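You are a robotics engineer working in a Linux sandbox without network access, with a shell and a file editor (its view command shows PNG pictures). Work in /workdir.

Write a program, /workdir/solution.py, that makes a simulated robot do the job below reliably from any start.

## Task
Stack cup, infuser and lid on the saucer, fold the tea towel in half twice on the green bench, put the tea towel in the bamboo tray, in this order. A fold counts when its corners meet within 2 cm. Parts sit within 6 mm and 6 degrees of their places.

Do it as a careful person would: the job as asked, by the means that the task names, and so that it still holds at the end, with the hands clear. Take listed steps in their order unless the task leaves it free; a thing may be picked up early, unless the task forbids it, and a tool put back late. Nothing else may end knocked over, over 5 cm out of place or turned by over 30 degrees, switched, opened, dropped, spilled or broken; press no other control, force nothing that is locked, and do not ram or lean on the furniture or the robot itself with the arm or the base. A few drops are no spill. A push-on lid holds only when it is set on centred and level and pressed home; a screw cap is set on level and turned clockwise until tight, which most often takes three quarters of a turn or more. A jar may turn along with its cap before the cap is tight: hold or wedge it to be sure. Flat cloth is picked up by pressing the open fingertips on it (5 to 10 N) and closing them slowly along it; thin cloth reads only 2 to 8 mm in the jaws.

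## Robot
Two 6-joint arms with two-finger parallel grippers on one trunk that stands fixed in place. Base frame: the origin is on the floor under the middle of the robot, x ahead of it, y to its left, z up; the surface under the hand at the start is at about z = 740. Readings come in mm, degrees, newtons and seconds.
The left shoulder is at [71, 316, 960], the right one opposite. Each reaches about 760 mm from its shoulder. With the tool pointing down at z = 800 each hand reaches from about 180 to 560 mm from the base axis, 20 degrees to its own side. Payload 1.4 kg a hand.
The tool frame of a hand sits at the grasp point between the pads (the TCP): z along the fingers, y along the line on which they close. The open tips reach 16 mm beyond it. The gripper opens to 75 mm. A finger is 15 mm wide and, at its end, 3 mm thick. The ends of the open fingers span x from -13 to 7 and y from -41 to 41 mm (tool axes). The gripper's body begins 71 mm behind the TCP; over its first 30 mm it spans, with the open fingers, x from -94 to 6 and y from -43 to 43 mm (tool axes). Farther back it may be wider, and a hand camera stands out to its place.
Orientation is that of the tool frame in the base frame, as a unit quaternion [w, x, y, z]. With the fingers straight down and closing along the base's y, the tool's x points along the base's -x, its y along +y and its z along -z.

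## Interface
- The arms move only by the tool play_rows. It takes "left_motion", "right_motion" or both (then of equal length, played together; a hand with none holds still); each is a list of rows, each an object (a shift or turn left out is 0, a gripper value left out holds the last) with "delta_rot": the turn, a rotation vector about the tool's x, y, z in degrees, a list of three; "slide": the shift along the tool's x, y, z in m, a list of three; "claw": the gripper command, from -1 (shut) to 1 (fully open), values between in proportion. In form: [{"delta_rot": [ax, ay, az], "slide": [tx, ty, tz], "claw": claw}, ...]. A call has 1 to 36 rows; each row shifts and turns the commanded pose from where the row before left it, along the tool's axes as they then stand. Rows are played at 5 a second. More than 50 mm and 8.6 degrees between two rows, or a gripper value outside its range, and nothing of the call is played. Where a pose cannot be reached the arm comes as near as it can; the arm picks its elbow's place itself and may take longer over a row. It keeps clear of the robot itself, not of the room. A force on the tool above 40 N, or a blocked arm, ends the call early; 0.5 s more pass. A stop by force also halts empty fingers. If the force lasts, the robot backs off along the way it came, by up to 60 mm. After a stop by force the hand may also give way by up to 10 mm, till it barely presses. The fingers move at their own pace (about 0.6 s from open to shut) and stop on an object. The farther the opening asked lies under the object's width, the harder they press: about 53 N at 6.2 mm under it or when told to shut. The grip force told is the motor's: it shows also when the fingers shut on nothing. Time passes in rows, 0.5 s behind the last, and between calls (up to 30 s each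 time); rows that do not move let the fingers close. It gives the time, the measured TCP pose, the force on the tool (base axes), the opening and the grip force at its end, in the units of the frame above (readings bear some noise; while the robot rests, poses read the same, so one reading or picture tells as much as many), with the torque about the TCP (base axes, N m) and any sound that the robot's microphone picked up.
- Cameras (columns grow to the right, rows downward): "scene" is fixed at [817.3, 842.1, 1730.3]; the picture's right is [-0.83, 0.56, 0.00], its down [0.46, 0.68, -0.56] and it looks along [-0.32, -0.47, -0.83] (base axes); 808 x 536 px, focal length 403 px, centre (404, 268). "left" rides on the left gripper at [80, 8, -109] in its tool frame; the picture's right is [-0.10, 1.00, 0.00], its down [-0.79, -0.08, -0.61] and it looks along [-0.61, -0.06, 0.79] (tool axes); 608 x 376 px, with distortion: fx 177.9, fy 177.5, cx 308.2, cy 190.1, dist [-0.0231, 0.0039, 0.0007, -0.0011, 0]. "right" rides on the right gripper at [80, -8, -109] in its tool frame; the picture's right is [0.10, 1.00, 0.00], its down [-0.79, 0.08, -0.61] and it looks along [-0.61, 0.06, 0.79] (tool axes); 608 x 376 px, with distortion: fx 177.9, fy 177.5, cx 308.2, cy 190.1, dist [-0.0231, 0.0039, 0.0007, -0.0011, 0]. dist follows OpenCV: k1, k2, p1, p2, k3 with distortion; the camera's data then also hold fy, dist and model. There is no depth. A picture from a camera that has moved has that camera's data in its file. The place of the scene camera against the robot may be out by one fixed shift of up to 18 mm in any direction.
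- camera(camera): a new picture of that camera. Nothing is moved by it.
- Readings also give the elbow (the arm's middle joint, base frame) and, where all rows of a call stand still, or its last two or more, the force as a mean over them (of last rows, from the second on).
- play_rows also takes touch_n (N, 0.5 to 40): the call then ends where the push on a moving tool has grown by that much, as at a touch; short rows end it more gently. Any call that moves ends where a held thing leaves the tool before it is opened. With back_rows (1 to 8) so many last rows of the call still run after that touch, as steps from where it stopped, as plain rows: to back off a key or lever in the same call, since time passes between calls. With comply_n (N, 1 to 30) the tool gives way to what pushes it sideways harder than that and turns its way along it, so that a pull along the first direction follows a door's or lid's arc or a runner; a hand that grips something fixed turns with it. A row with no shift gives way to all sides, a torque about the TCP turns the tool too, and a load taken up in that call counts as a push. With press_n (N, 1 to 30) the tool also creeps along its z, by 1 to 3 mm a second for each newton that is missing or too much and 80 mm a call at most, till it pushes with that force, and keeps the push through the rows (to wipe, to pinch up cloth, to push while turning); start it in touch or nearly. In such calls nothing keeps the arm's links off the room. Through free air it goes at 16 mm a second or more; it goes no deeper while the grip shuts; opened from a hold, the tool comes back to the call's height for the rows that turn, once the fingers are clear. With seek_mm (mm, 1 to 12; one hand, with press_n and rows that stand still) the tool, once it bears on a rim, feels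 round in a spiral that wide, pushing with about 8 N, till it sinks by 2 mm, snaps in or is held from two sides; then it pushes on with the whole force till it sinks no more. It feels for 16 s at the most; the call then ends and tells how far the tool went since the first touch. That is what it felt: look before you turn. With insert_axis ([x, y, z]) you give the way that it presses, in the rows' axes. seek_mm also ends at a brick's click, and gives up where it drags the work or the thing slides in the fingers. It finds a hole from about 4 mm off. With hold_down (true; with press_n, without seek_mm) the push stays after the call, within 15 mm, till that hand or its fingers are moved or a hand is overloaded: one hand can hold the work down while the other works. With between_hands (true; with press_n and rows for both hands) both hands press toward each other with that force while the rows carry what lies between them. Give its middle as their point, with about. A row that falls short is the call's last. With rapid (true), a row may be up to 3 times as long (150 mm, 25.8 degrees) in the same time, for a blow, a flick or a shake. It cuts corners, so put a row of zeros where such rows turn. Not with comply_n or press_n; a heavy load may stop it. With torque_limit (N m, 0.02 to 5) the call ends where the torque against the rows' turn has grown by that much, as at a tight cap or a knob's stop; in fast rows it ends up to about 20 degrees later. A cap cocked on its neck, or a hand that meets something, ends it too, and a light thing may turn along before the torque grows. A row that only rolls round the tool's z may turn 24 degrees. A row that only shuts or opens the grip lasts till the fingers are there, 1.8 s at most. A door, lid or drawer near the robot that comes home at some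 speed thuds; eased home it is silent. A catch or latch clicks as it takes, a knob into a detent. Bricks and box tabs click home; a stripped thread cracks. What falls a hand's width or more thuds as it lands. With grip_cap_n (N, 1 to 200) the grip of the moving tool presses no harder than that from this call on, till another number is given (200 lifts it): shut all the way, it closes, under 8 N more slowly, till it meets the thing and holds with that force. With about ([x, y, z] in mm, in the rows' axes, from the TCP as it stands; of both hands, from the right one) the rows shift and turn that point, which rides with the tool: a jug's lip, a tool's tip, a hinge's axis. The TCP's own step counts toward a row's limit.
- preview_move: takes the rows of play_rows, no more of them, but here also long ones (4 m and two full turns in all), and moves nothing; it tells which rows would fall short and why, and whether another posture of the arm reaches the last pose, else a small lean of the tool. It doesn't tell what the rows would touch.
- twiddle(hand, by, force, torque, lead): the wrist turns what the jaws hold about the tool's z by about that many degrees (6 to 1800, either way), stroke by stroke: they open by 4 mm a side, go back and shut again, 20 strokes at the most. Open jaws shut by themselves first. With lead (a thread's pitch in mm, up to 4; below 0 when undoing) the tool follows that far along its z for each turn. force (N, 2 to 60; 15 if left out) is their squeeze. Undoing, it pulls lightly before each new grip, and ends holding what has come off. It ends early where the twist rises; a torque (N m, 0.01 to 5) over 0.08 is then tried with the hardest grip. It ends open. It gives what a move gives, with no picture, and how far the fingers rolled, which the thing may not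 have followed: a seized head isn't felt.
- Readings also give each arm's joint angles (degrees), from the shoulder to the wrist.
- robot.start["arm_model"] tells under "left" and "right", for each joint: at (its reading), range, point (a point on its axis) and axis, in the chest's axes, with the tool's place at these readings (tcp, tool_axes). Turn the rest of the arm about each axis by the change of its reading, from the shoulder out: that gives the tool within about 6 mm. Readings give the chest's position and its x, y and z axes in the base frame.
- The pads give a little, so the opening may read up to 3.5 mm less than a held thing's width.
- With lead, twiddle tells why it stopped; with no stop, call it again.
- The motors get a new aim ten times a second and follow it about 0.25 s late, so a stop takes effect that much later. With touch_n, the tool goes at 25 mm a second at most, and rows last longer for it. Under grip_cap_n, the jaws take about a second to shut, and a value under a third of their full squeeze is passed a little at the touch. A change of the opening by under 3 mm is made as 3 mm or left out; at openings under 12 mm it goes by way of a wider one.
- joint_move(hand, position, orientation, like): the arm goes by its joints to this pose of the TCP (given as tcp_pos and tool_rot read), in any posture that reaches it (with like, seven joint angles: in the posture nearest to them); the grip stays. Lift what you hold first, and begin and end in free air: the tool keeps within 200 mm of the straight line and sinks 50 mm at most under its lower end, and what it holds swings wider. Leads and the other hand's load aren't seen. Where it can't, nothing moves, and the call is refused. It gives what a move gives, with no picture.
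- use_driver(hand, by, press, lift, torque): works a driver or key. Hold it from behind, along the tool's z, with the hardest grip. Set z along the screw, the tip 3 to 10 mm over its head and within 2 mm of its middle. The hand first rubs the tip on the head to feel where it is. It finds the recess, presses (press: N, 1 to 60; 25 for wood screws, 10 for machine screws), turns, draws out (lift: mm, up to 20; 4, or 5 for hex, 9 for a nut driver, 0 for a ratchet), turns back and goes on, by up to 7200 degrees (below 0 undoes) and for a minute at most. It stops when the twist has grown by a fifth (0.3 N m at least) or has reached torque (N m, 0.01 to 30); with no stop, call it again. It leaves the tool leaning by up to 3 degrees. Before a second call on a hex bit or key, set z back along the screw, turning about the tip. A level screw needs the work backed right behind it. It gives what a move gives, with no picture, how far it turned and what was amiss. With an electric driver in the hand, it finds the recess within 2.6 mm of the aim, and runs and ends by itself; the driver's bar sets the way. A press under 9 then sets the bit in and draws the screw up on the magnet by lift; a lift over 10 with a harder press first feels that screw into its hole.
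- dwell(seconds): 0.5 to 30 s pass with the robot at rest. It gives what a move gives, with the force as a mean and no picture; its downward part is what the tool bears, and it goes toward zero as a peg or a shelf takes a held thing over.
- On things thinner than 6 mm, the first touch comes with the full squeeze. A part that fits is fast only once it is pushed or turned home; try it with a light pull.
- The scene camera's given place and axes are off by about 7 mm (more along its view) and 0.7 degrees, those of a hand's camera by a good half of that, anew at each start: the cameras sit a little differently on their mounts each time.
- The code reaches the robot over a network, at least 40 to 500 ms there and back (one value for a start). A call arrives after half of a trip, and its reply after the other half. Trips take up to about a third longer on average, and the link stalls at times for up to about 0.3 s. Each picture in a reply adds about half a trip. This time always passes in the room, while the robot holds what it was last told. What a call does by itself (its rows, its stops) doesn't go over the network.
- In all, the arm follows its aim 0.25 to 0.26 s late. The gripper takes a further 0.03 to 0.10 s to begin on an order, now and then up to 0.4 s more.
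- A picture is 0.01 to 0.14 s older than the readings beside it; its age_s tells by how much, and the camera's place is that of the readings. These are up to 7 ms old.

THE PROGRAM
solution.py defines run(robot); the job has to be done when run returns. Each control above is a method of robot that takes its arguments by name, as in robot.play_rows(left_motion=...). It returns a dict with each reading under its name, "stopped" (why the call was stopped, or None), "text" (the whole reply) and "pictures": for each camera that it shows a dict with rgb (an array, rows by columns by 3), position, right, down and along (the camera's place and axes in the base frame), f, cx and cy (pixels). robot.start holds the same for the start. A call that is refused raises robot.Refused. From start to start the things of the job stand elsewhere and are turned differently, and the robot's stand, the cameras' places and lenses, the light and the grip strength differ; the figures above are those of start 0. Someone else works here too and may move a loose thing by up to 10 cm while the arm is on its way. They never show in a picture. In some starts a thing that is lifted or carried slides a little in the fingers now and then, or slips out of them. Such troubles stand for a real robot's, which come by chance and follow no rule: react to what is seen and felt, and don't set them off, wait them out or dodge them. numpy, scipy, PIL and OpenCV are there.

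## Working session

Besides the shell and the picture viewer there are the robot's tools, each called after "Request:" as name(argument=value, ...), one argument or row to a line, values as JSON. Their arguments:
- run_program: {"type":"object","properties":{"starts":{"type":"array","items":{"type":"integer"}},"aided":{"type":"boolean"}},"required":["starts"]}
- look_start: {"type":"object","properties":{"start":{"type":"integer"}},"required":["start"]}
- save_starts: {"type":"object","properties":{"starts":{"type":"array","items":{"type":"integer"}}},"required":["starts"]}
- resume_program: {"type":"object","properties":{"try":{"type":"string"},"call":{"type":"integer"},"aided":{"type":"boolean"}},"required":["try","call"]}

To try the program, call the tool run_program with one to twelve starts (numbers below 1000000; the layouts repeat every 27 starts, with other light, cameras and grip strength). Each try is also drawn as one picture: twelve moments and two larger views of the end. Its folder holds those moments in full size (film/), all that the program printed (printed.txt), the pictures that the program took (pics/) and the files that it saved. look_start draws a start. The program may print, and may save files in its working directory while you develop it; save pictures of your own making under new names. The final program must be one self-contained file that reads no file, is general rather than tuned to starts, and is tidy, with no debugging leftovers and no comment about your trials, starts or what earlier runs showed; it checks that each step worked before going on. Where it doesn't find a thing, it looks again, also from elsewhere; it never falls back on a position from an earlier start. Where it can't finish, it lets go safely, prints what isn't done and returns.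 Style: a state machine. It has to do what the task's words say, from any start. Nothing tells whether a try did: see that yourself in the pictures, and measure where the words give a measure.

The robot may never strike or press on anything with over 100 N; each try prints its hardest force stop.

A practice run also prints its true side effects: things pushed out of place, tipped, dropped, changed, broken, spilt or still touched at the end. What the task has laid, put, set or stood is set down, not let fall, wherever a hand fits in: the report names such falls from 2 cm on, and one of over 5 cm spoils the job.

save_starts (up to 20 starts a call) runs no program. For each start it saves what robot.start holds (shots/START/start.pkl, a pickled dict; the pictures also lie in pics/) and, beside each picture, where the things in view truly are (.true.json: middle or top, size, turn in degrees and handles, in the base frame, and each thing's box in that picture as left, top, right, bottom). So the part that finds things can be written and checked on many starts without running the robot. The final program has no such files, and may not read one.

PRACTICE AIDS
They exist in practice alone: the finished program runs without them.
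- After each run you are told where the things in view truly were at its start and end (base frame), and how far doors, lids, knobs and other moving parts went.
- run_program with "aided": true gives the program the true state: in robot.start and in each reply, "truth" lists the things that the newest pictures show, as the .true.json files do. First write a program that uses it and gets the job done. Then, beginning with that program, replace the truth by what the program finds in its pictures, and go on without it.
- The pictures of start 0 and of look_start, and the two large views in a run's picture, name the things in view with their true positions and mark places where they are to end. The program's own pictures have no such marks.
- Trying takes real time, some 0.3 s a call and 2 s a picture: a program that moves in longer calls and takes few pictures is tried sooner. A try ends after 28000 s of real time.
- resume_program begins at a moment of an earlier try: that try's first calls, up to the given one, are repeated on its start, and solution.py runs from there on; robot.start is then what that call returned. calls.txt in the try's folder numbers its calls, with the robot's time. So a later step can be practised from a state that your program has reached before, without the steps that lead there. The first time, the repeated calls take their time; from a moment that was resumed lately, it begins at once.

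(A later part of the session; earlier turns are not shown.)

Request:
run_program(
  starts=[212,213,214,215,216,217,218,219,220,221,222,223],
)

```text
start 212: the program ran to its end; ended at 280 s after 283 calls; force stops 0; side effects: none; picture: runs/150_start212/film.png
truly, at the start (base frame, mm): saucer middle [557.0, 174.0, 748.0], turned -101.0 degrees; infuser cup middle [374.0, 231.0, 776.0], turned -69.0 degrees; steel infuser middle [737.0, 51.0, 769.0], turned -79.0 degrees; cup lid middle [531.0, 325.0, 755.0], turned 115.0 degrees; tea towel middle [510.0, -145.0, 741.0], its own corners [[355.0, -372.0, 741.0], [666.0, -374.0, 741.0], [667.0, 84.0, 741.0], [353.0, 83.0, 743.0]], 100% lying open; green bench top [645.0, -150.0, 740.0], turned -90.0 degrees; linen tray top [495.0, -520.0, 745.0], turned -90.0 degrees
truly, at the end (base frame, mm): saucer middle [557.0, 174.0, 748.0], turned -101.0 degrees; infuser cup middle [569.0, 179.0, 781.0], turned 24.0 degrees; steel infuser middle [557.0, 174.0, 802.0], turned -90.0 degrees; cup lid middle [557.0, 173.0, 840.0], turned 97.0 degrees; tea towel middle [493.0, -521.0, 751.0], its own corners [[602.0, -460.0, 746.0], [609.0, -467.0, 750.0], [618.0, -468.0, 746.0], [614.0, -465.0, 746.0]], 25% lying open; green bench top [645.0, -150.0, 740.0], turned -90.0 degrees; linen tray top [495.0, -520.0, 745.0], turned -90.0 degrees; bamboo tray middle [495.0, -520.0, 755.0], turned -90.0 degrees
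done: stack the tea set
done: fold the towel twice
done: put the towel in the tray

start 213: the program ran to its end; ended at 339 s after 361 calls; force stops 0; side effects: none; picture: runs/150_start213/film.png
truly, at the start (base frame, mm): saucer middle [469.0, 238.0, 748.0], turned -87.0 degrees; infuser cup middle [326.0, 282.0, 776.0], turned -116.0 degrees; steel infuser middle [615.0, 227.0, 769.0], turned -52.0 degrees; cup lid middle [602.0, 385.0, 755.0], turned 53.0 degrees; tea towel middle [445.0, -90.0, 741.0], its own corners [[290.0, -316.0, 741.0], [601.0, -319.0, 741.0], [602.0, 138.0, 741.0], [288.0, 138.0, 743.0]], 100% lying open; green bench top [595.0, -100.0, 740.0], turned -90.0 degrees; linen tray top [445.0, -470.0, 745.0], turned -90.0 degrees
truly, at the end (base frame, mm): saucer middle [469.0, 238.0, 748.0], turned -87.0 degrees; infuser cup middle [457.0, 236.0, 781.0], turned -168.0 degrees; steel infuser middle [473.0, 240.0, 802.0], turned -54.0 degrees; cup lid middle [474.0, 240.0, 840.0], turned 35.0 degrees; tea towel middle [445.0, -465.0, 751.0], its own corners [[554.0, -404.0, 746.0], [565.0, -420.0, 750.0], [564.0, -404.0, 749.0], [561.0, -403.0, 748.0]], 24% lying open; green bench top [595.0, -100.0, 740.0], turned -90.0 degrees; linen tray top [445.0, -470.0, 745.0], turned -90.0 degrees; bamboo tray middle [445.0, -470.0, 755.0], turned -90.0 degrees
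seat_part: the arm stopped (stopped in row 4 (left hand): the held thing left the tool; the commanded pose is now the measured one)
seat_part: the arm stopped (stopped in row 6 (left hand): the held thing left the tool; the commanded pose is now the measured one)
check_part: the lid does not sit well
not done: stack the tea set
done: fold the towel twice
done: put the towel in the tray

start 214: the program ran to its end; ended at 310 s after 255 calls; force stops 0; side effects: none; picture: runs/150_start214/film.png
truly, at the start (base frame, mm): saucer middle [457.0, 272.0, 748.0], turned -63.0 degrees; infuser cup middle [269.0, 379.0, 776.0], turned 77.0 degrees; steel infuser middle [635.0, 170.0, 769.0], turned -73.0 degrees; cup lid middle [646.0, 341.0, 755.0], turned 5.0 degrees; tea towel middle [387.0, -21.0, 741.0], its own corners [[240.0, -252.0, 741.0], [550.0, -245.0, 741.0], [537.0, 213.0, 741.0], [223.0, 202.0, 743.0]], 99% lying open; green bench top [545.0, -50.0, 740.0], turned -90.0 degrees; linen tray top [395.0, -420.0, 745.0], turned -90.0 degrees; bamboo tray middle [395.0, -420.0, 755.0], turned -90.0 degrees
truly, at the end (base frame, mm): saucer middle [457.0, 272.0, 748.0], turned -63.0 degrees; infuser cup middle [465.0, 284.0, 781.0], turned 67.0 degrees; steel infuser middle [462.0, 272.0, 802.0], turned -64.0 degrees; cup lid middle [462.0, 271.0, 840.0], turned 29.0 degrees; tea towel middle [392.0, -413.0, 753.0], its own corners [[491.0, -355.0, 746.0], [506.0, -363.0, 759.0], [509.0, -354.0, 754.0], [502.0, -363.0, 753.0]], 23% lying open; green bench top [545.0, -50.0, 740.0], turned -90.0 degrees; linen tray top [395.0, -420.0, 745.0], turned -90.0 degrees; bamboo tray middle [395.0, -420.0, 755.0], turned -90.0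 degrees
done: stack the tea set
done: fold the towel twice
done: put the towel in the tray

start 215: the program ran to its end; ended at 315 s after 302 calls; force stops 0; side effects: none; picture: runs/150_start215/film.png
truly, at the start (base frame, mm): saucer middle [366.0, 341.0, 748.0], turned 89.0 degrees; infuser cup middle [212.0, 256.0, 776.0], turned -48.0 degrees; steel infuser middle [593.0, 196.0, 769.0], turned -65.0 degrees; cup lid middle [615.0, 346.0, 755.0], turned 19.0 degrees; tea towel middle [336.0, -110.0, 741.0], its own corners [[178.0, -334.0, 741.0], [488.0, -341.0, 741.0], [497.0, 116.0, 741.0], [183.0, 120.0, 743.0]], 99% lying open; green bench top [495.0, -100.0, 740.0], turned -90.0 degrees; linen tray top [345.0, -470.0, 745.0], turned -90.0 degrees; bamboo tray middle [345.0, -470.0, 755.0], turned -90.0 degrees
truly, at the end (base frame, mm): saucer middle [366.0, 341.0, 748.0], turned 89.0 degrees; infuser cup middle [380.0, 344.0, 781.0], turned 8.0 degrees; steel infuser middle [366.0, 341.0, 802.0], turned -47.0 degrees; cup lid middle [367.0, 341.0, 840.0], turned 36.0 degrees; tea towel middle [352.0, -471.0, 751.0], its own corners [[466.0, -412.0, 746.0], [471.0, -417.0, 751.0], [475.0, -417.0, 749.0], [472.0, -415.0, 747.0]], 24% lying open; green bench top [495.0, -100.0, 740.0], turned -90.0 degrees; linen tray top [345.0, -470.0, 745.0], turned -90.0 degrees; bamboo tray middle [345.0, -470.0, 755.0], turned -90.0 degrees
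take_part: the lid is not where it was
done: stack the tea set
done: fold the towel twice
done: put the towel in the tray

start 216: the program ran to its end; ended at 302 s after 275 calls; force stops 0; side effects: none; picture: runs/150_start216/film.png
truly, at the start (base frame, mm): saucer middle [477.0, 398.0, 748.0], turned -87.0 degrees; infuser cup middle [308.0, 425.0, 776.0], turned 109.0 degrees; steel infuser middle [432.0, 558.0, 769.0], turned 110.0 degrees; cup lid middle [693.0, 327.0, 755.0], turned -67.0 degrees; tea towel middle [421.0, 46.0, 741.0], its own corners [[256.0, -173.0, 741.0], [566.0, -190.0, 741.0], [589.0, 267.0, 741.0], [275.0, 281.0, 743.0]], 99% lying open; green bench top [595.0, 50.0, 740.0], turned -90.0 degrees; linen tray top [445.0, -320.0, 745.0], turned -90.0 degrees; bamboo tray middle [445.0, -320.0, 755.0], turned -90.0 degrees
truly, at the end (base frame, mm): saucer middle [477.0, 398.0, 748.0], turned -87.0 degrees; infuser cup middle [476.0, 412.0, 781.0], turned 96.0 degrees; steel infuser middle [476.0, 398.0, 802.0], turned 89.0 degrees; cup lid middle [476.0, 398.0, 840.0], turned -56.0 degrees; tea towel middle [440.0, -320.0, 750.0], its own corners [[542.0, -250.0, 746.0], [551.0, -254.0, 751.0], [552.0, -240.0, 750.0], [547.0, -241.0, 748.0]], 25% lying open; green bench top [595.0, 50.0, 740.0], turned -90.0 degrees; linen tray top [445.0, -320.0, 745.0], turned -90.0 degrees; bamboo tray middle [445.0, -320.0, 755.0], turned -90.0 degrees
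done: stack the tea set
done: fold the towel twice
done: put the towel in the tray

start 217: the program ran to its end; ended at 253 s after 273 calls; force stops 0; side effects: none; picture: runs/150_start217/film.png
truly, at the start (base frame, mm): saucer middle [372.0, 409.0, 748.0], turned 120.0 degrees; infuser cup middle [217.0, 299.0, 776.0], turned 70.0 degrees; steel infuser middle [336.0, 251.0, 769.0], turned 128.0 degrees; cup lid middle [661.0, 382.0, 755.0], turned 94.0 degrees; tea towel middle [337.0, -52.0, 741.0], its own corners [[176.0, -274.0, 741.0], [487.0, -285.0, 741.0], [500.0, 172.0, 741.0], [186.0, 180.0, 743.0]], 99% lying open; green bench top [495.0, -50.0, 740.0], turned -90.0 degrees; linen tray top [345.0, -420.0, 745.0], turned -90.0 degrees; bamboo tray middle [345.0, -420.0, 755.0], turned -90.0 degrees
truly, at the end (base frame, mm): saucer middle [372.0, 409.0, 748.0], turned 120.0 degrees; infuser cup middle [377.0, 422.0, 781.0], turned 64.0 degrees; steel infuser middle [373.0, 408.0, 802.0], turned 158.0 degrees; cup lid middle [373.0, 408.0, 840.0], turned 104.0 degrees; tea towel middle [350.0, -422.0, 752.0], its own corners [[466.0, -373.0, 746.0], [470.0, -372.0, 751.0], [476.0, -372.0, 749.0], [470.0, -369.0, 748.0]], 24% lying open; green bench top [495.0, -50.0, 740.0], turned -90.0 degrees; linen tray top [345.0, -420.0, 745.0], turned -90.0 degrees; bamboo tray middle [345.0, -420.0, 755.0], turned -90.0 degrees
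done: stack the tea set
done: fold the towel twice
done: put the towel in the tray

start 218: the program ran to its end; ended at 260 s after 279 calls; force stops 0; side effects: none; picture: runs/150_start218/film.png
truly, at the start (base frame, mm): saucer middle [454.0, 390.0, 748.0], turned -82.0 degrees; infuser cup middle [258.0, 361.0, 776.0], turned -133.0 degrees; steel infuser middle [590.0, 336.0, 769.0], turned 100.0 degrees; cup lid middle [391.0, 543.0, 755.0], turned -126.0 degrees; tea towel middle [424.0, 60.0, 741.0], its own corners [[269.0, -166.0, 741.0], [579.0, -169.0, 741.0], [582.0, 288.0, 741.0], [268.0, 288.0, 743.0]], 98% lying open; green bench top [545.0, 50.0, 740.0], turned -90.0 degrees; linen tray top [395.0, -320.0, 745.0], turned -90.0 degrees; bamboo tray middle [395.0, -320.0, 755.0], turned -90.0 degrees
truly, at the end (base frame, mm): saucer middle [454.0, 390.0, 748.0], turned -82.0 degrees; infuser cup middle [442.0, 383.0, 781.0], turned -147.0 degrees; steel infuser middle [453.0, 392.0, 802.0], turned 109.0 degrees; cup lid middle [453.0, 392.0, 840.0], turned -152.0 degrees; tea towel middle [387.0, -318.0, 751.0], its own corners [[493.0, -250.0, 746.0], [494.0, -254.0, 751.0], [504.0, -245.0, 750.0], [502.0, -248.0, 748.0]], 25% lying open; green bench top [545.0, 50.0, 740.0], turned -90.0 degrees; linen tray top [395.0, -320.0, 745.0], turned -90.0 degrees; bamboo tray middle [395.0, -320.0, 755.0], turned -90.0 degrees
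done: stack the tea set
done: fold the towel twice
done: put the towel in the tray

start 219: the program ran to its end; ended at 296 s after 240 calls; force stops 0; side effects: none; picture: runs/150_start219/film.png
truly, at the start (base frame, mm): saucer middle [475.0, 334.0, 748.0], turned -93.0 degrees; infuser cup middle [268.0, 405.0, 776.0], turned 66.0 degrees; steel infuser middle [715.0, 350.0, 769.0], turned -149.0 degrees; cup lid middle [452.0, 471.0, 755.0], turned 133.0 degrees; tea towel middle [471.0, 16.0, 741.0], its own corners [[325.0, -216.0, 741.0], [636.0, -207.0, 741.0], [619.0, 250.0, 741.0], [305.0, 238.0, 743.0]], 99% lying open; green bench top [545.0, 0.0, 740.0], turned -90.0 degrees; linen tray top [395.0, -370.0, 745.0], turned -90.0 degrees
truly, at the end (base frame, mm): saucer middle [475.0, 334.0, 748.0], turned -93.0 degrees; infuser cup middle [483.0, 346.0, 781.0], turned 58.0 degrees; steel infuser middle [475.0, 335.0, 802.0], turned -164.0 degrees; cup lid middle [476.0, 335.0, 840.0], turned 143.0 degrees; tea towel middle [395.0, -344.0, 749.0], its own corners [[501.0, -273.0, 746.0], [509.0, -289.0, 751.0], [510.0, -267.0, 750.0], [508.0, -267.0, 748.0]], 27% lying open; green bench top [545.0, 0.0, 740.0], turned -90.0 degrees; linen tray top [395.0, -370.0, 745.0], turned -90.0 degrees; bamboo tray middle [395.0, -370.0, 755.0], turned -90.0 degrees
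done: stack the tea set
done: fold the towel twice
done: put the towel in the tray

start 220: the program ran to its end; ended at 263 s after 261 calls; force stops 0; side effects: none; picture: runs/150_start220/film.png
truly, at the start (base frame, mm): saucer middle [438.0, 134.0, 748.0], turned 90.0 degrees; infuser cup middle [281.0, 247.0, 776.0], turned 86.0 degrees; steel infuser middle [660.0, 63.0, 769.0], turned 37.0 degrees; cup lid middle [560.0, 215.0, 755.0], turned -119.0 degrees; tea towel middle [385.0, -203.0, 741.0], its own corners [[236.0, -434.0, 741.0], [547.0, -428.0, 741.0], [536.0, 30.0, 741.0], [222.0, 21.0, 743.0]], 98% lying open; green bench top [545.0, -200.0, 740.0], turned -90.0 degrees; linen tray top [395.0, -570.0, 745.0], turned -90.0 degrees
truly, at the end (base frame, mm): saucer middle [438.0, 134.0, 748.0], turned 90.0 degrees; infuser cup middle [438.0, 148.0, 781.0], turned 91.0 degrees; steel infuser middle [441.0, 133.0, 802.0], turned 50.0 degrees; cup lid middle [440.0, 134.0, 840.0], turned -133.0 degrees; tea towel middle [400.0, -570.0, 752.0], its own corners [[515.0, -517.0, 746.0], [519.0, -524.0, 751.0], [524.0, -517.0, 749.0], [521.0, -515.0, 748.0]], 24% lying open; green bench top [545.0, -200.0, 740.0], turned -90.0 degrees; linen tray top [395.0, -570.0, 745.0], turned -90.0 degrees; bamboo tray middle [395.0, -570.0, 755.0], turned -90.0 degrees
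done: stack the tea set
done: fold the towel twice
done: put the towel in the tray

start 221: the program ran to its end; ended at 379 s after 269 calls; force stops 0; side effects: none; picture: runs/150_start221/film.png
truly, at the start (base frame, mm): saucer middle [473.0, 415.0, 748.0], turned -103.0 degrees; infuser cup middle [319.0, 376.0, 776.0], turned 65.0 degrees; steel infuser middle [652.0, 495.0, 769.0], turned -136.0 degrees; cup lid middle [688.0, 261.0, 755.0], turned -98.0 degrees; tea towel middle [427.0, 63.0, 741.0], its own corners [[295.0, -177.0, 741.0], [604.0, -150.0, 741.0], [561.0, 306.0, 741.0], [249.0, 275.0, 743.0]], 99% lying open; green bench top [595.0, 50.0, 740.0], turned -90.0 degrees; linen tray top [445.0, -320.0, 745.0], turned -90.0 degrees; bamboo tray middle [445.0, -320.0, 755.0], turned -90.0 degrees
truly, at the end (base frame, mm): saucer middle [473.0, 415.0, 748.0], turned -102.0 degrees; infuser cup middle [480.0, 428.0, 781.0], turned 62.0 degrees; steel infuser middle [474.0, 415.0, 802.0], turned -109.0 degrees; cup lid middle [475.0, 416.0, 840.0], turned -81.0 degrees; tea towel middle [448.0, -323.0, 752.0], its own corners [[559.0, -263.0, 746.0], [561.0, -262.0, 750.0], [570.0, -265.0, 749.0], [568.0, -265.0, 748.0]], 24% lying open; green bench top [595.0, 50.0, 740.0], turned -90.0 degrees; linen tray top [445.0, -320.0, 745.0], turned -90.0 degrees; bamboo tray middle [445.0, -320.0, 755.0], turned -90.0 degrees
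done: stack the tea set
done: fold the towel twice
done: put the towel in the tray

start 222: the program ran to its end; ended at 336 s after 307 calls; force stops 0; side effects: none; picture: runs/150_start222/film.png
truly, at the start (base frame, mm): saucer middle [333.0, 410.0, 748.0], turned 154.0 degrees; infuser cup middle [327.0, 246.0, 776.0], turned -26.0 degrees; steel infuser middle [656.0, 260.0, 769.0], turned 69.0 degrees; cup lid middle [629.0, 418.0, 755.0], turned 18.0 degrees; tea towel middle [429.0, -55.0, 741.0], its own corners [[280.0, -285.0, 741.0], [591.0, -280.0, 741.0], [580.0, 177.0, 741.0], [267.0, 169.0, 743.0]], 98% lying open; green bench top [545.0, -50.0, 740.0], turned -90.0 degrees; linen tray top [395.0, -420.0, 745.0], turned -90.0 degrees; bamboo tray middle [395.0, -420.0, 755.0], turned -90.0 degrees
truly, at the end (base frame, mm): saucer middle [333.0, 410.0, 748.0], turned 154.0 degrees; infuser cup middle [347.0, 411.0, 781.0], turned 3.0 degrees; steel infuser middle [334.0, 411.0, 802.0], turned 110.0 degrees; cup lid middle [334.0, 410.0, 840.0], turned 28.0 degrees; tea towel middle [398.0, -421.0, 752.0], its own corners [[514.0, -372.0, 746.0], [516.0, -371.0, 751.0], [524.0, -373.0, 749.0], [520.0, -371.0, 748.0]], 23% lying open; green bench top [545.0, -50.0, 740.0], turned -90.0 degrees; linen tray top [395.0, -420.0, 745.0], turned -90.0 degrees; bamboo tray middle [395.0, -420.0, 755.0], turned -90.0 degrees
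done: stack the tea set
done: fold the towel twice
done: put the towel in the tray

start 223: the program ran to its end; ended at 267 s after 280 calls; force stops 0; side effects: none; picture: runs/150_start223/film.png
truly, at the start (base frame, mm): saucer middle [440.0, 368.0, 748.0], turned -89.0 degrees; infuser cup middle [275.0, 360.0, 776.0], turned -112.0 degrees; steel infuser middle [682.0, 299.0, 769.0], turned -16.0 degrees; cup lid middle [537.0, 513.0, 755.0], turned 176.0 degrees; tea towel middle [452.0, 55.0, 741.0], its own corners [[325.0, -188.0, 741.0], [633.0, -154.0, 741.0], [582.0, 300.0, 741.0], [270.0, 263.0, 743.0]], 99% lying open; green bench top [545.0, 50.0, 740.0], turned -90.0 degrees; linen tray top [395.0, -320.0, 745.0], turned -90.0 degrees; bamboo tray middle [395.0, -320.0, 755.0], turned -90.0 degrees
truly, at the end (base frame, mm): saucer middle [441.0, 368.0, 748.0], turned -89.0 degrees; infuser cup middle [431.0, 357.0, 781.0], turned -131.0 degrees; steel infuser middle [441.0, 368.0, 802.0], turned -3.0 degrees; cup lid middle [442.0, 368.0, 840.0], turned 162.0 degrees; tea towel middle [396.0, -317.0, 750.0], its own corners [[505.0, -254.0, 746.0], [509.0, -256.0, 751.0], [509.0, -248.0, 749.0], [507.0, -240.0, 748.0]], 25% lying open; green bench top [545.0, 50.0, 740.0], turned -90.0 degrees; linen tray top [395.0, -320.0, 745.0], turned -90.0 degrees; bamboo tray middle [395.0, -320.0, 755.0], turned -90.0 degrees
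done: stack the tea set
done: fold the towel twice
done: put the towel in the tray
```

```bash
cd /workdir
for s in 213 214 219; do echo == $s; ls runs/150_start$s runs/150_start$s/film | head -40; ls runs/150_start$s/pics | grep png | tr '\n' ' '; echo; done; cat /tmp/w.py
```

```text
== 213
runs/150_start213:
calls.txt
film
film.png
pics
printed.txt
solution.py

runs/150_start213/film:
00_0s.png
01_23s.png
02_54s.png
03_80s.png
04_104s.png
05_131s.png
06_169s.png
07_200s.png
08_227s.png
09_272s.png
10_314s.png
11_339s.png
000_left.png 000_right.png 000_scene.png 001_scene.png 004_left.png 005_right.png 008_left.png 009_right.png 014_left.png 016_left.png 022_left.png 027_left.png 033_scene.png 036_left.png 037_right.png 040_left.png 041_right.png 046_left.png 048_left.png 052_left.png 056_left.png 062_scene.png 065_left.png 066_right.png 069_left.png 070_right.png 075_left.png 077_left.png 082_left.png 086_left.png 090_left.png 094_left.png 099_left.png 102_left.png 107_left.png 109_left.png 115_left.png 122_left.png 125_left.png 130_left.png 132_left.png 139_left.png 142_left.png 147_left.png 149_left.png 155_left.png 159_left.png 163_left.png 166_left.png 169_left.png 173_left.png 177_left.png 181_left.png 183_left.png 189_left.png 193_left.png 196_left.png 200_left.png 204_left.png 207_left.png 211_left.png 212_right.png 213_scene.png 216_left.png 217_right.png 218_scene.png 227_left.png 228_right.png 229_scene.png 248_left.png 249_right.png 252_left.png 253_right.png 256_left.png 257_right.png 260_left.png 261_right.png 264_left.png 265_right.png 269_left.png 270_right.png 273_left.png 274_right.png 277_left.png 278_right.png 286_left.png 287_right.png 288_scene.png 291_left.png 292_right.png 293_scene.png 300_right.png 308_right.png 314_right.png 321_right.png 328_right.png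 335_right.png 338_left.png 339_right.png 340_scene.png 352_left.png 353_right.png 354_scene.png 358_left.png 359_right.png 360_scene.png 373_left.png 374_right.png 375_scene.png 378_left.png 379_right.png 380_scene.png 393_left.png 394_right.png 395_scene.png 
== 214
runs/150_start214:
calls.txt
film
film.png
pics
printed.txt
solution.py

runs/150_start214/film:
00_0s.png
01_19s.png
02_43s.png
03_74s.png
04_95s.png
05_113s.png
06_138s.png
07_164s.png
08_205s.png
09_243s.png
10_275s.png
11_310s.png
000_left.png 000_right.png 000_scene.png 001_scene.png 004_left.png 005_right.png 009_left.png 010_right.png 015_left.png 017_left.png 020_left.png 026_left.png 029_left.png 033_left.png 035_left.png 040_left.png 044_left.png 048_left.png 051_left.png 054_left.png 059_left.png 063_left.png 066_left.png 073_left.png 077_left.png 082_left.png 084_left.png 087_left.png 092_left.png 096_left.png 101_left.png 106_left.png 109_left.png 113_left.png 114_right.png 115_scene.png 118_left.png 119_right.png 120_scene.png 130_left.png 131_right.png 132_scene.png 135_left.png 136_right.png 137_scene.png 147_left.png 148_right.png 149_scene.png 164_left.png 165_right.png 169_left.png 170_right.png 173_left.png 174_right.png 177_left.png 178_right.png 180_left.png 181_right.png 185_left.png 186_right.png 189_left.png 190_right.png 193_left.png 194_right.png 197_left.png 199_right.png 201_left.png 202_right.png 210_left.png 211_right.png 212_scene.png 215_left.png 216_right.png 217_scene.png 224_right.png 227_left.png 228_right.png 229_scene.png 241_left.png 242_right.png 243_scene.png 247_left.png 248_right.png 249_scene.png 261_left.png 262_right.png 263_scene.png 266_left.png 267_right.png 268_scene.png 284_left.png 285_right.png 286_scene.png 
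== 219
runs/150_start219:
calls.txt
film
film.png
pics
printed.txt
solution.py

runs/150_start219/film:
00_0s.png
01_18s.png
02_44s.png
03_69s.png
04_90s.png
05_112s.png
06_141s.png
07_169s.png
08_200s.png
09_232s.png
10_266s.png
11_296s.png
000_left.png 000_right.png 000_scene.png 001_scene.png 004_left.png 005_right.png 009_left.png 010_right.png 015_left.png 017_left.png 020_left.png 026_left.png 030_left.png 034_left.png 039_left.png 044_left.png 048_left.png 052_left.png 055_left.png 058_left.png 063_left.png 067_left.png 071_left.png 079_left.png 082_left.png 087_left.png 089_left.png 093_left.png 100_left.png 103_left.png 107_left.png 109_left.png 113_left.png 117_left.png 121_left.png 122_right.png 123_scene.png 126_left.png 127_right.png 128_scene.png 138_left.png 139_right.png 140_scene.png 155_left.png 156_right.png 160_left.png 161_right.png 164_left.png 165_right.png 168_left.png 169_right.png 173_left.png 174_right.png 176_left.png 177_right.png 179_left.png 180_right.png 183_left.png 184_right.png 188_left.png 189_right.png 197_left.png 198_right.png 199_scene.png 202_left.png 203_right.png 204_scene.png 209_right.png 212_left.png 213_right.png 214_scene.png 226_left.png 227_right.png 228_scene.png 232_left.png 233_right.png 234_scene.png 247_left.png 248_right.png 249_scene.png 252_left.png 253_right.png 254_scene.png 270_left.png 271_right.png 272_scene.png 
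# w RUN cols names... : pictures of a run's pics folder
import sys,glob;sys.path.insert(0,'/workdir/dev')
from tutil import *
ims=[]
d=sorted(glob.glob(f'/workdir/runs/{sys.argv[1]}*'),key=len)[0]
for n in sys.argv[3:]:
    f=glob.glob(f'{d}/pics/{int(n):03d}_*.png')[0];im=cv2.imread(f)[...,::-1]
    im=im[::-1,::-1][10:340,60:540] if 'scene' not in f else im[100:430,170:650]
    im=np.ascontiguousarray(np.clip(im*1.2,0,255).astype(np.uint8));cv2.putText(im,f.split('/')[-1],(5,14),0,.45,(255,255,0),1);ims.append(im)
grid(ims,int(sys.argv[2]))
```

View /workdir/runs/150_start219/film.png

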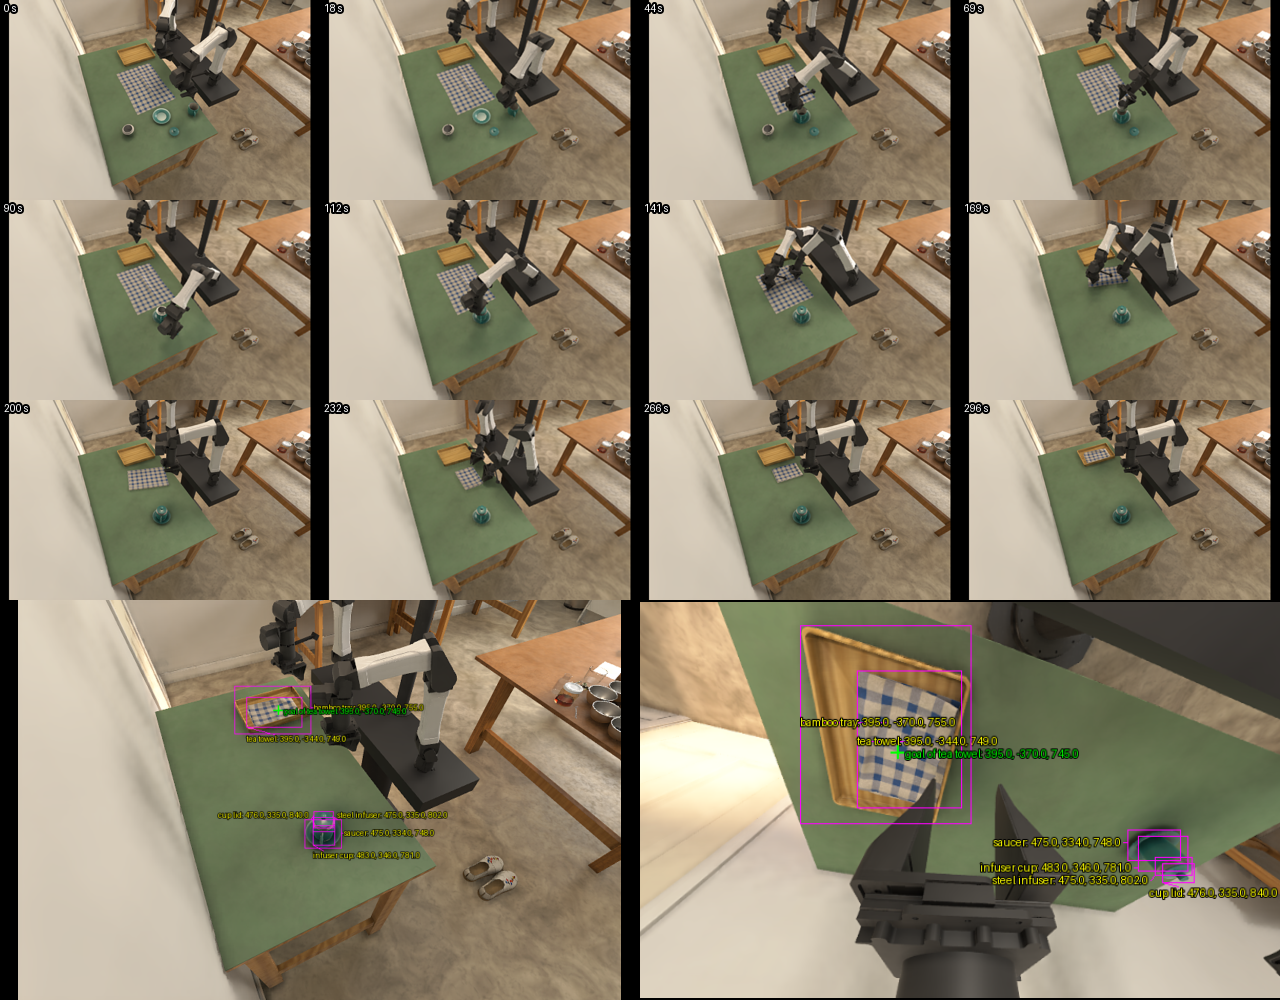

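```bash
cd /workdir; python3 /tmp/w.py 150_start219 3 198 203 213 227 233 248 253 271 272; tail -32 runs/150_start219/calls.txt | cut -c1-200
```

```text
209 252.1 s play_rows
210 254.1 s play_rows
211 258.7 s play_rows
212 259.9 s play_rows
213 261.2 s play_rows
214 261.6 s preview_move
215 264.6 s play_rows
216 264.9 s camera
217 265.4 s camera
218 265.8 s camera
219 266.4 s preview_move
220 268.2 s play_rows
221 268.5 s camera
222 268.9 s camera
223 269.4 s camera
224 270.8 s play_rows
225 271.9 s play_rows
226 272.9 s play_rows
227 273.8 s play_rows
228 275.0 s play_rows
229 277.0 s play_rows
230 281.4 s play_rows
231 284.0 s play_rows
232 287.4 s play_rows
233 289.4 s play_rows
234 290.8 s play_rows
235 292.2 s play_rows
236 292.5 s preview_move
237 294.5 s play_rows
238 294.8 s camera
239 295.3 s camera
240 295.8 s camera
```

View /tmp/a.png

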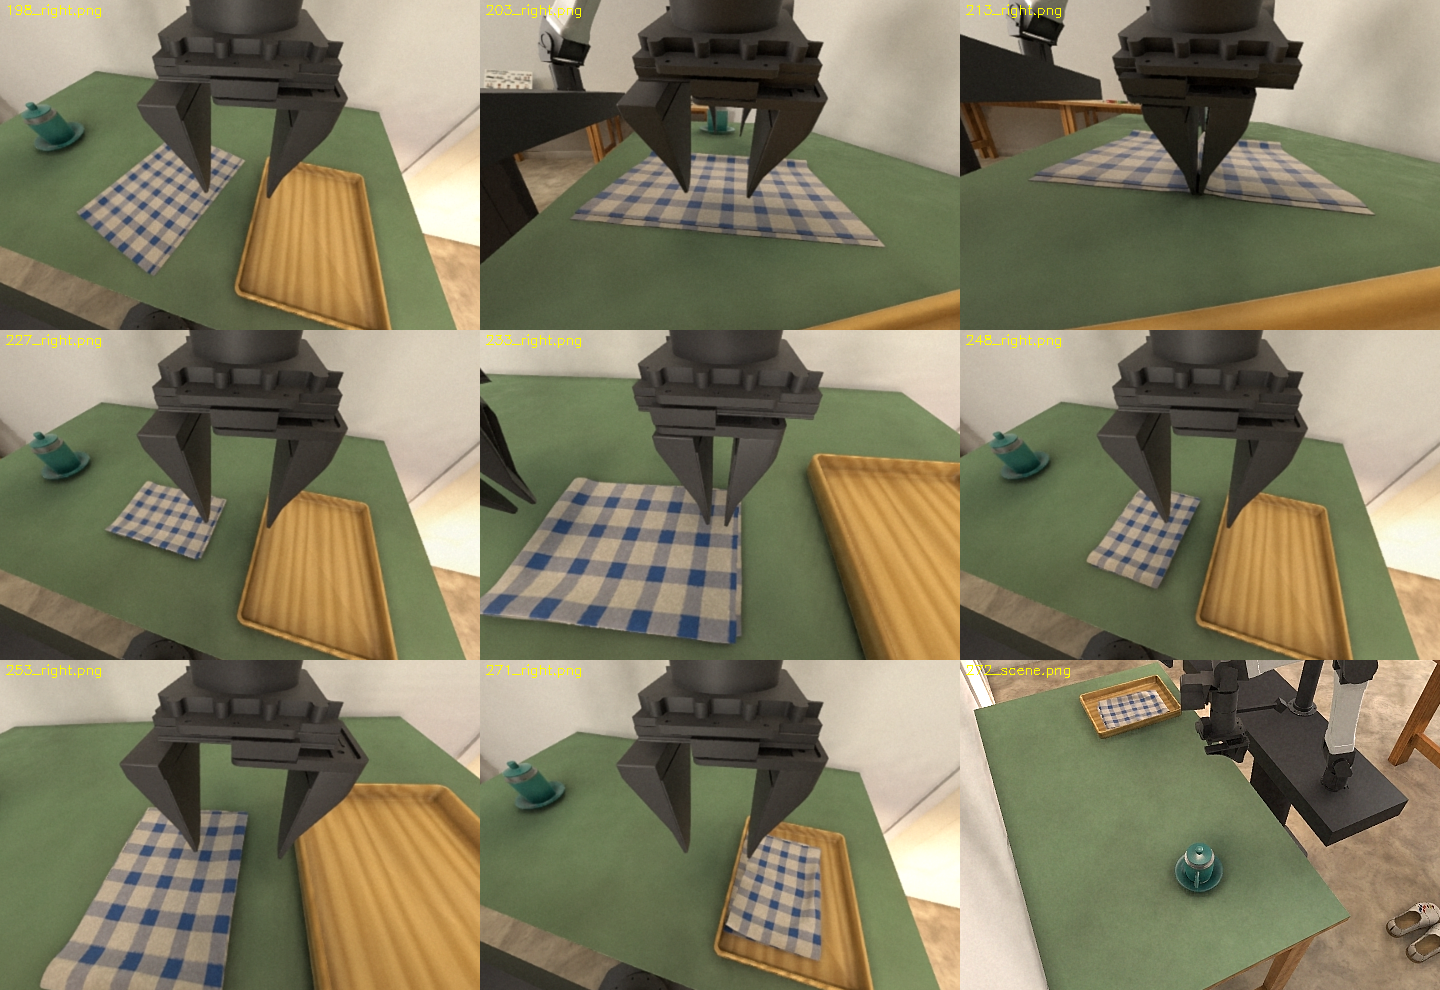

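```bash
cd /workdir; cat dev/full.py; ls /tmp/*.py | tr '\n' ' '
```

```text
import sys;sys.path.insert(0,'/workdir/dev')
from core import *
import core,hooks,traceback,os
from rec import Rec
def run(robot):
    r=Rec(robot);hooks.CTX.update(rec=r,peek=['scene'] if robot.start.get('truth') else None,mute=True);job=Job(r);b=r.body=job.body;s=job.stacker;r.cap=520
    hooks.CTX['objects']=[job.body,job.stacker,job.folder]
    try:
        n=int(os.getcwd().split('start')[-1]);A=eval(open('/workdir/dev/variants.txt').read());V={**A.get('all',{}),**A.get(n,{})}
        print('VARIANT',V.pop('name',''));hooks.CTX['stop']=V.pop('STOP',None);cloth=V.pop('CLOTH',0);r.cap=V.pop('CAP',520)
        for k,v in V.items(): assert hasattr(core,k),k;setattr(core,k,v)
        if cloth:
            from tutil import shot,true_foot,NAMES
            T=shot(n%27)[1]
            for n,k in NAMES.items(): s.where[getattr(core,k)]=upright(b.calibration.bench.apply(true_foot(T,n)-T['green bench']['top']))
            s.handle=T['infuser cup']['yaw'];s.stacked=4;job.done.add(STACKING)
            job.look_out(*LOOKOUTS[1]);job.run(job.find_towel)
        else: job.run(job.find_parts)
    except TimeoutError: print('CAP')
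    except Exception: traceback.print_exc(file=sys.stdout)
    r.save()
/tmp/big.py /tmp/c.py /tmp/cache.py /tmp/cal.py /tmp/cal0.py /tmp/ed.py /tmp/f.py /tmp/f4.py /tmp/fm.py /tmp/fo.py /tmp/g.py /tmp/k.py /tmp/l.py /tmp/l2.py /tmp/le.py /tmp/lop.py /tmp/out.py /tmp/ov.py /tmp/p2.py /tmp/p3.py /tmp/p4.py /tmp/p5.py /tmp/p6.py /tmp/p7.py /tmp/plan.py /tmp/plan2.py /tmp/pm.py /tmp/pm2.py /tmp/prof.py /tmp/pv.py /tmp/q.py /tmp/r.py /tmp/redo.py /tmp/restate.py /tmp/s.py /tmp/scan.py /tmp/sph.py /tmp/st.py /tmp/t.py /tmp/tp.py /tmp/tq.py /tmp/tr.py /tmp/tw.py /tmp/tx.py /tmp/v.py /tmp/v2.py /tmp/v3.py /tmp/v4.py /tmp/vc.py /tmp/vs.py /tmp/w.py /tmp/z.py /tmp/zz.py 
```

```bash
cd /workdir; python3 /tmp/w.py 150_start214 3 211 216 228 242 248 262 267 285 286
```

```text
(no output)
```

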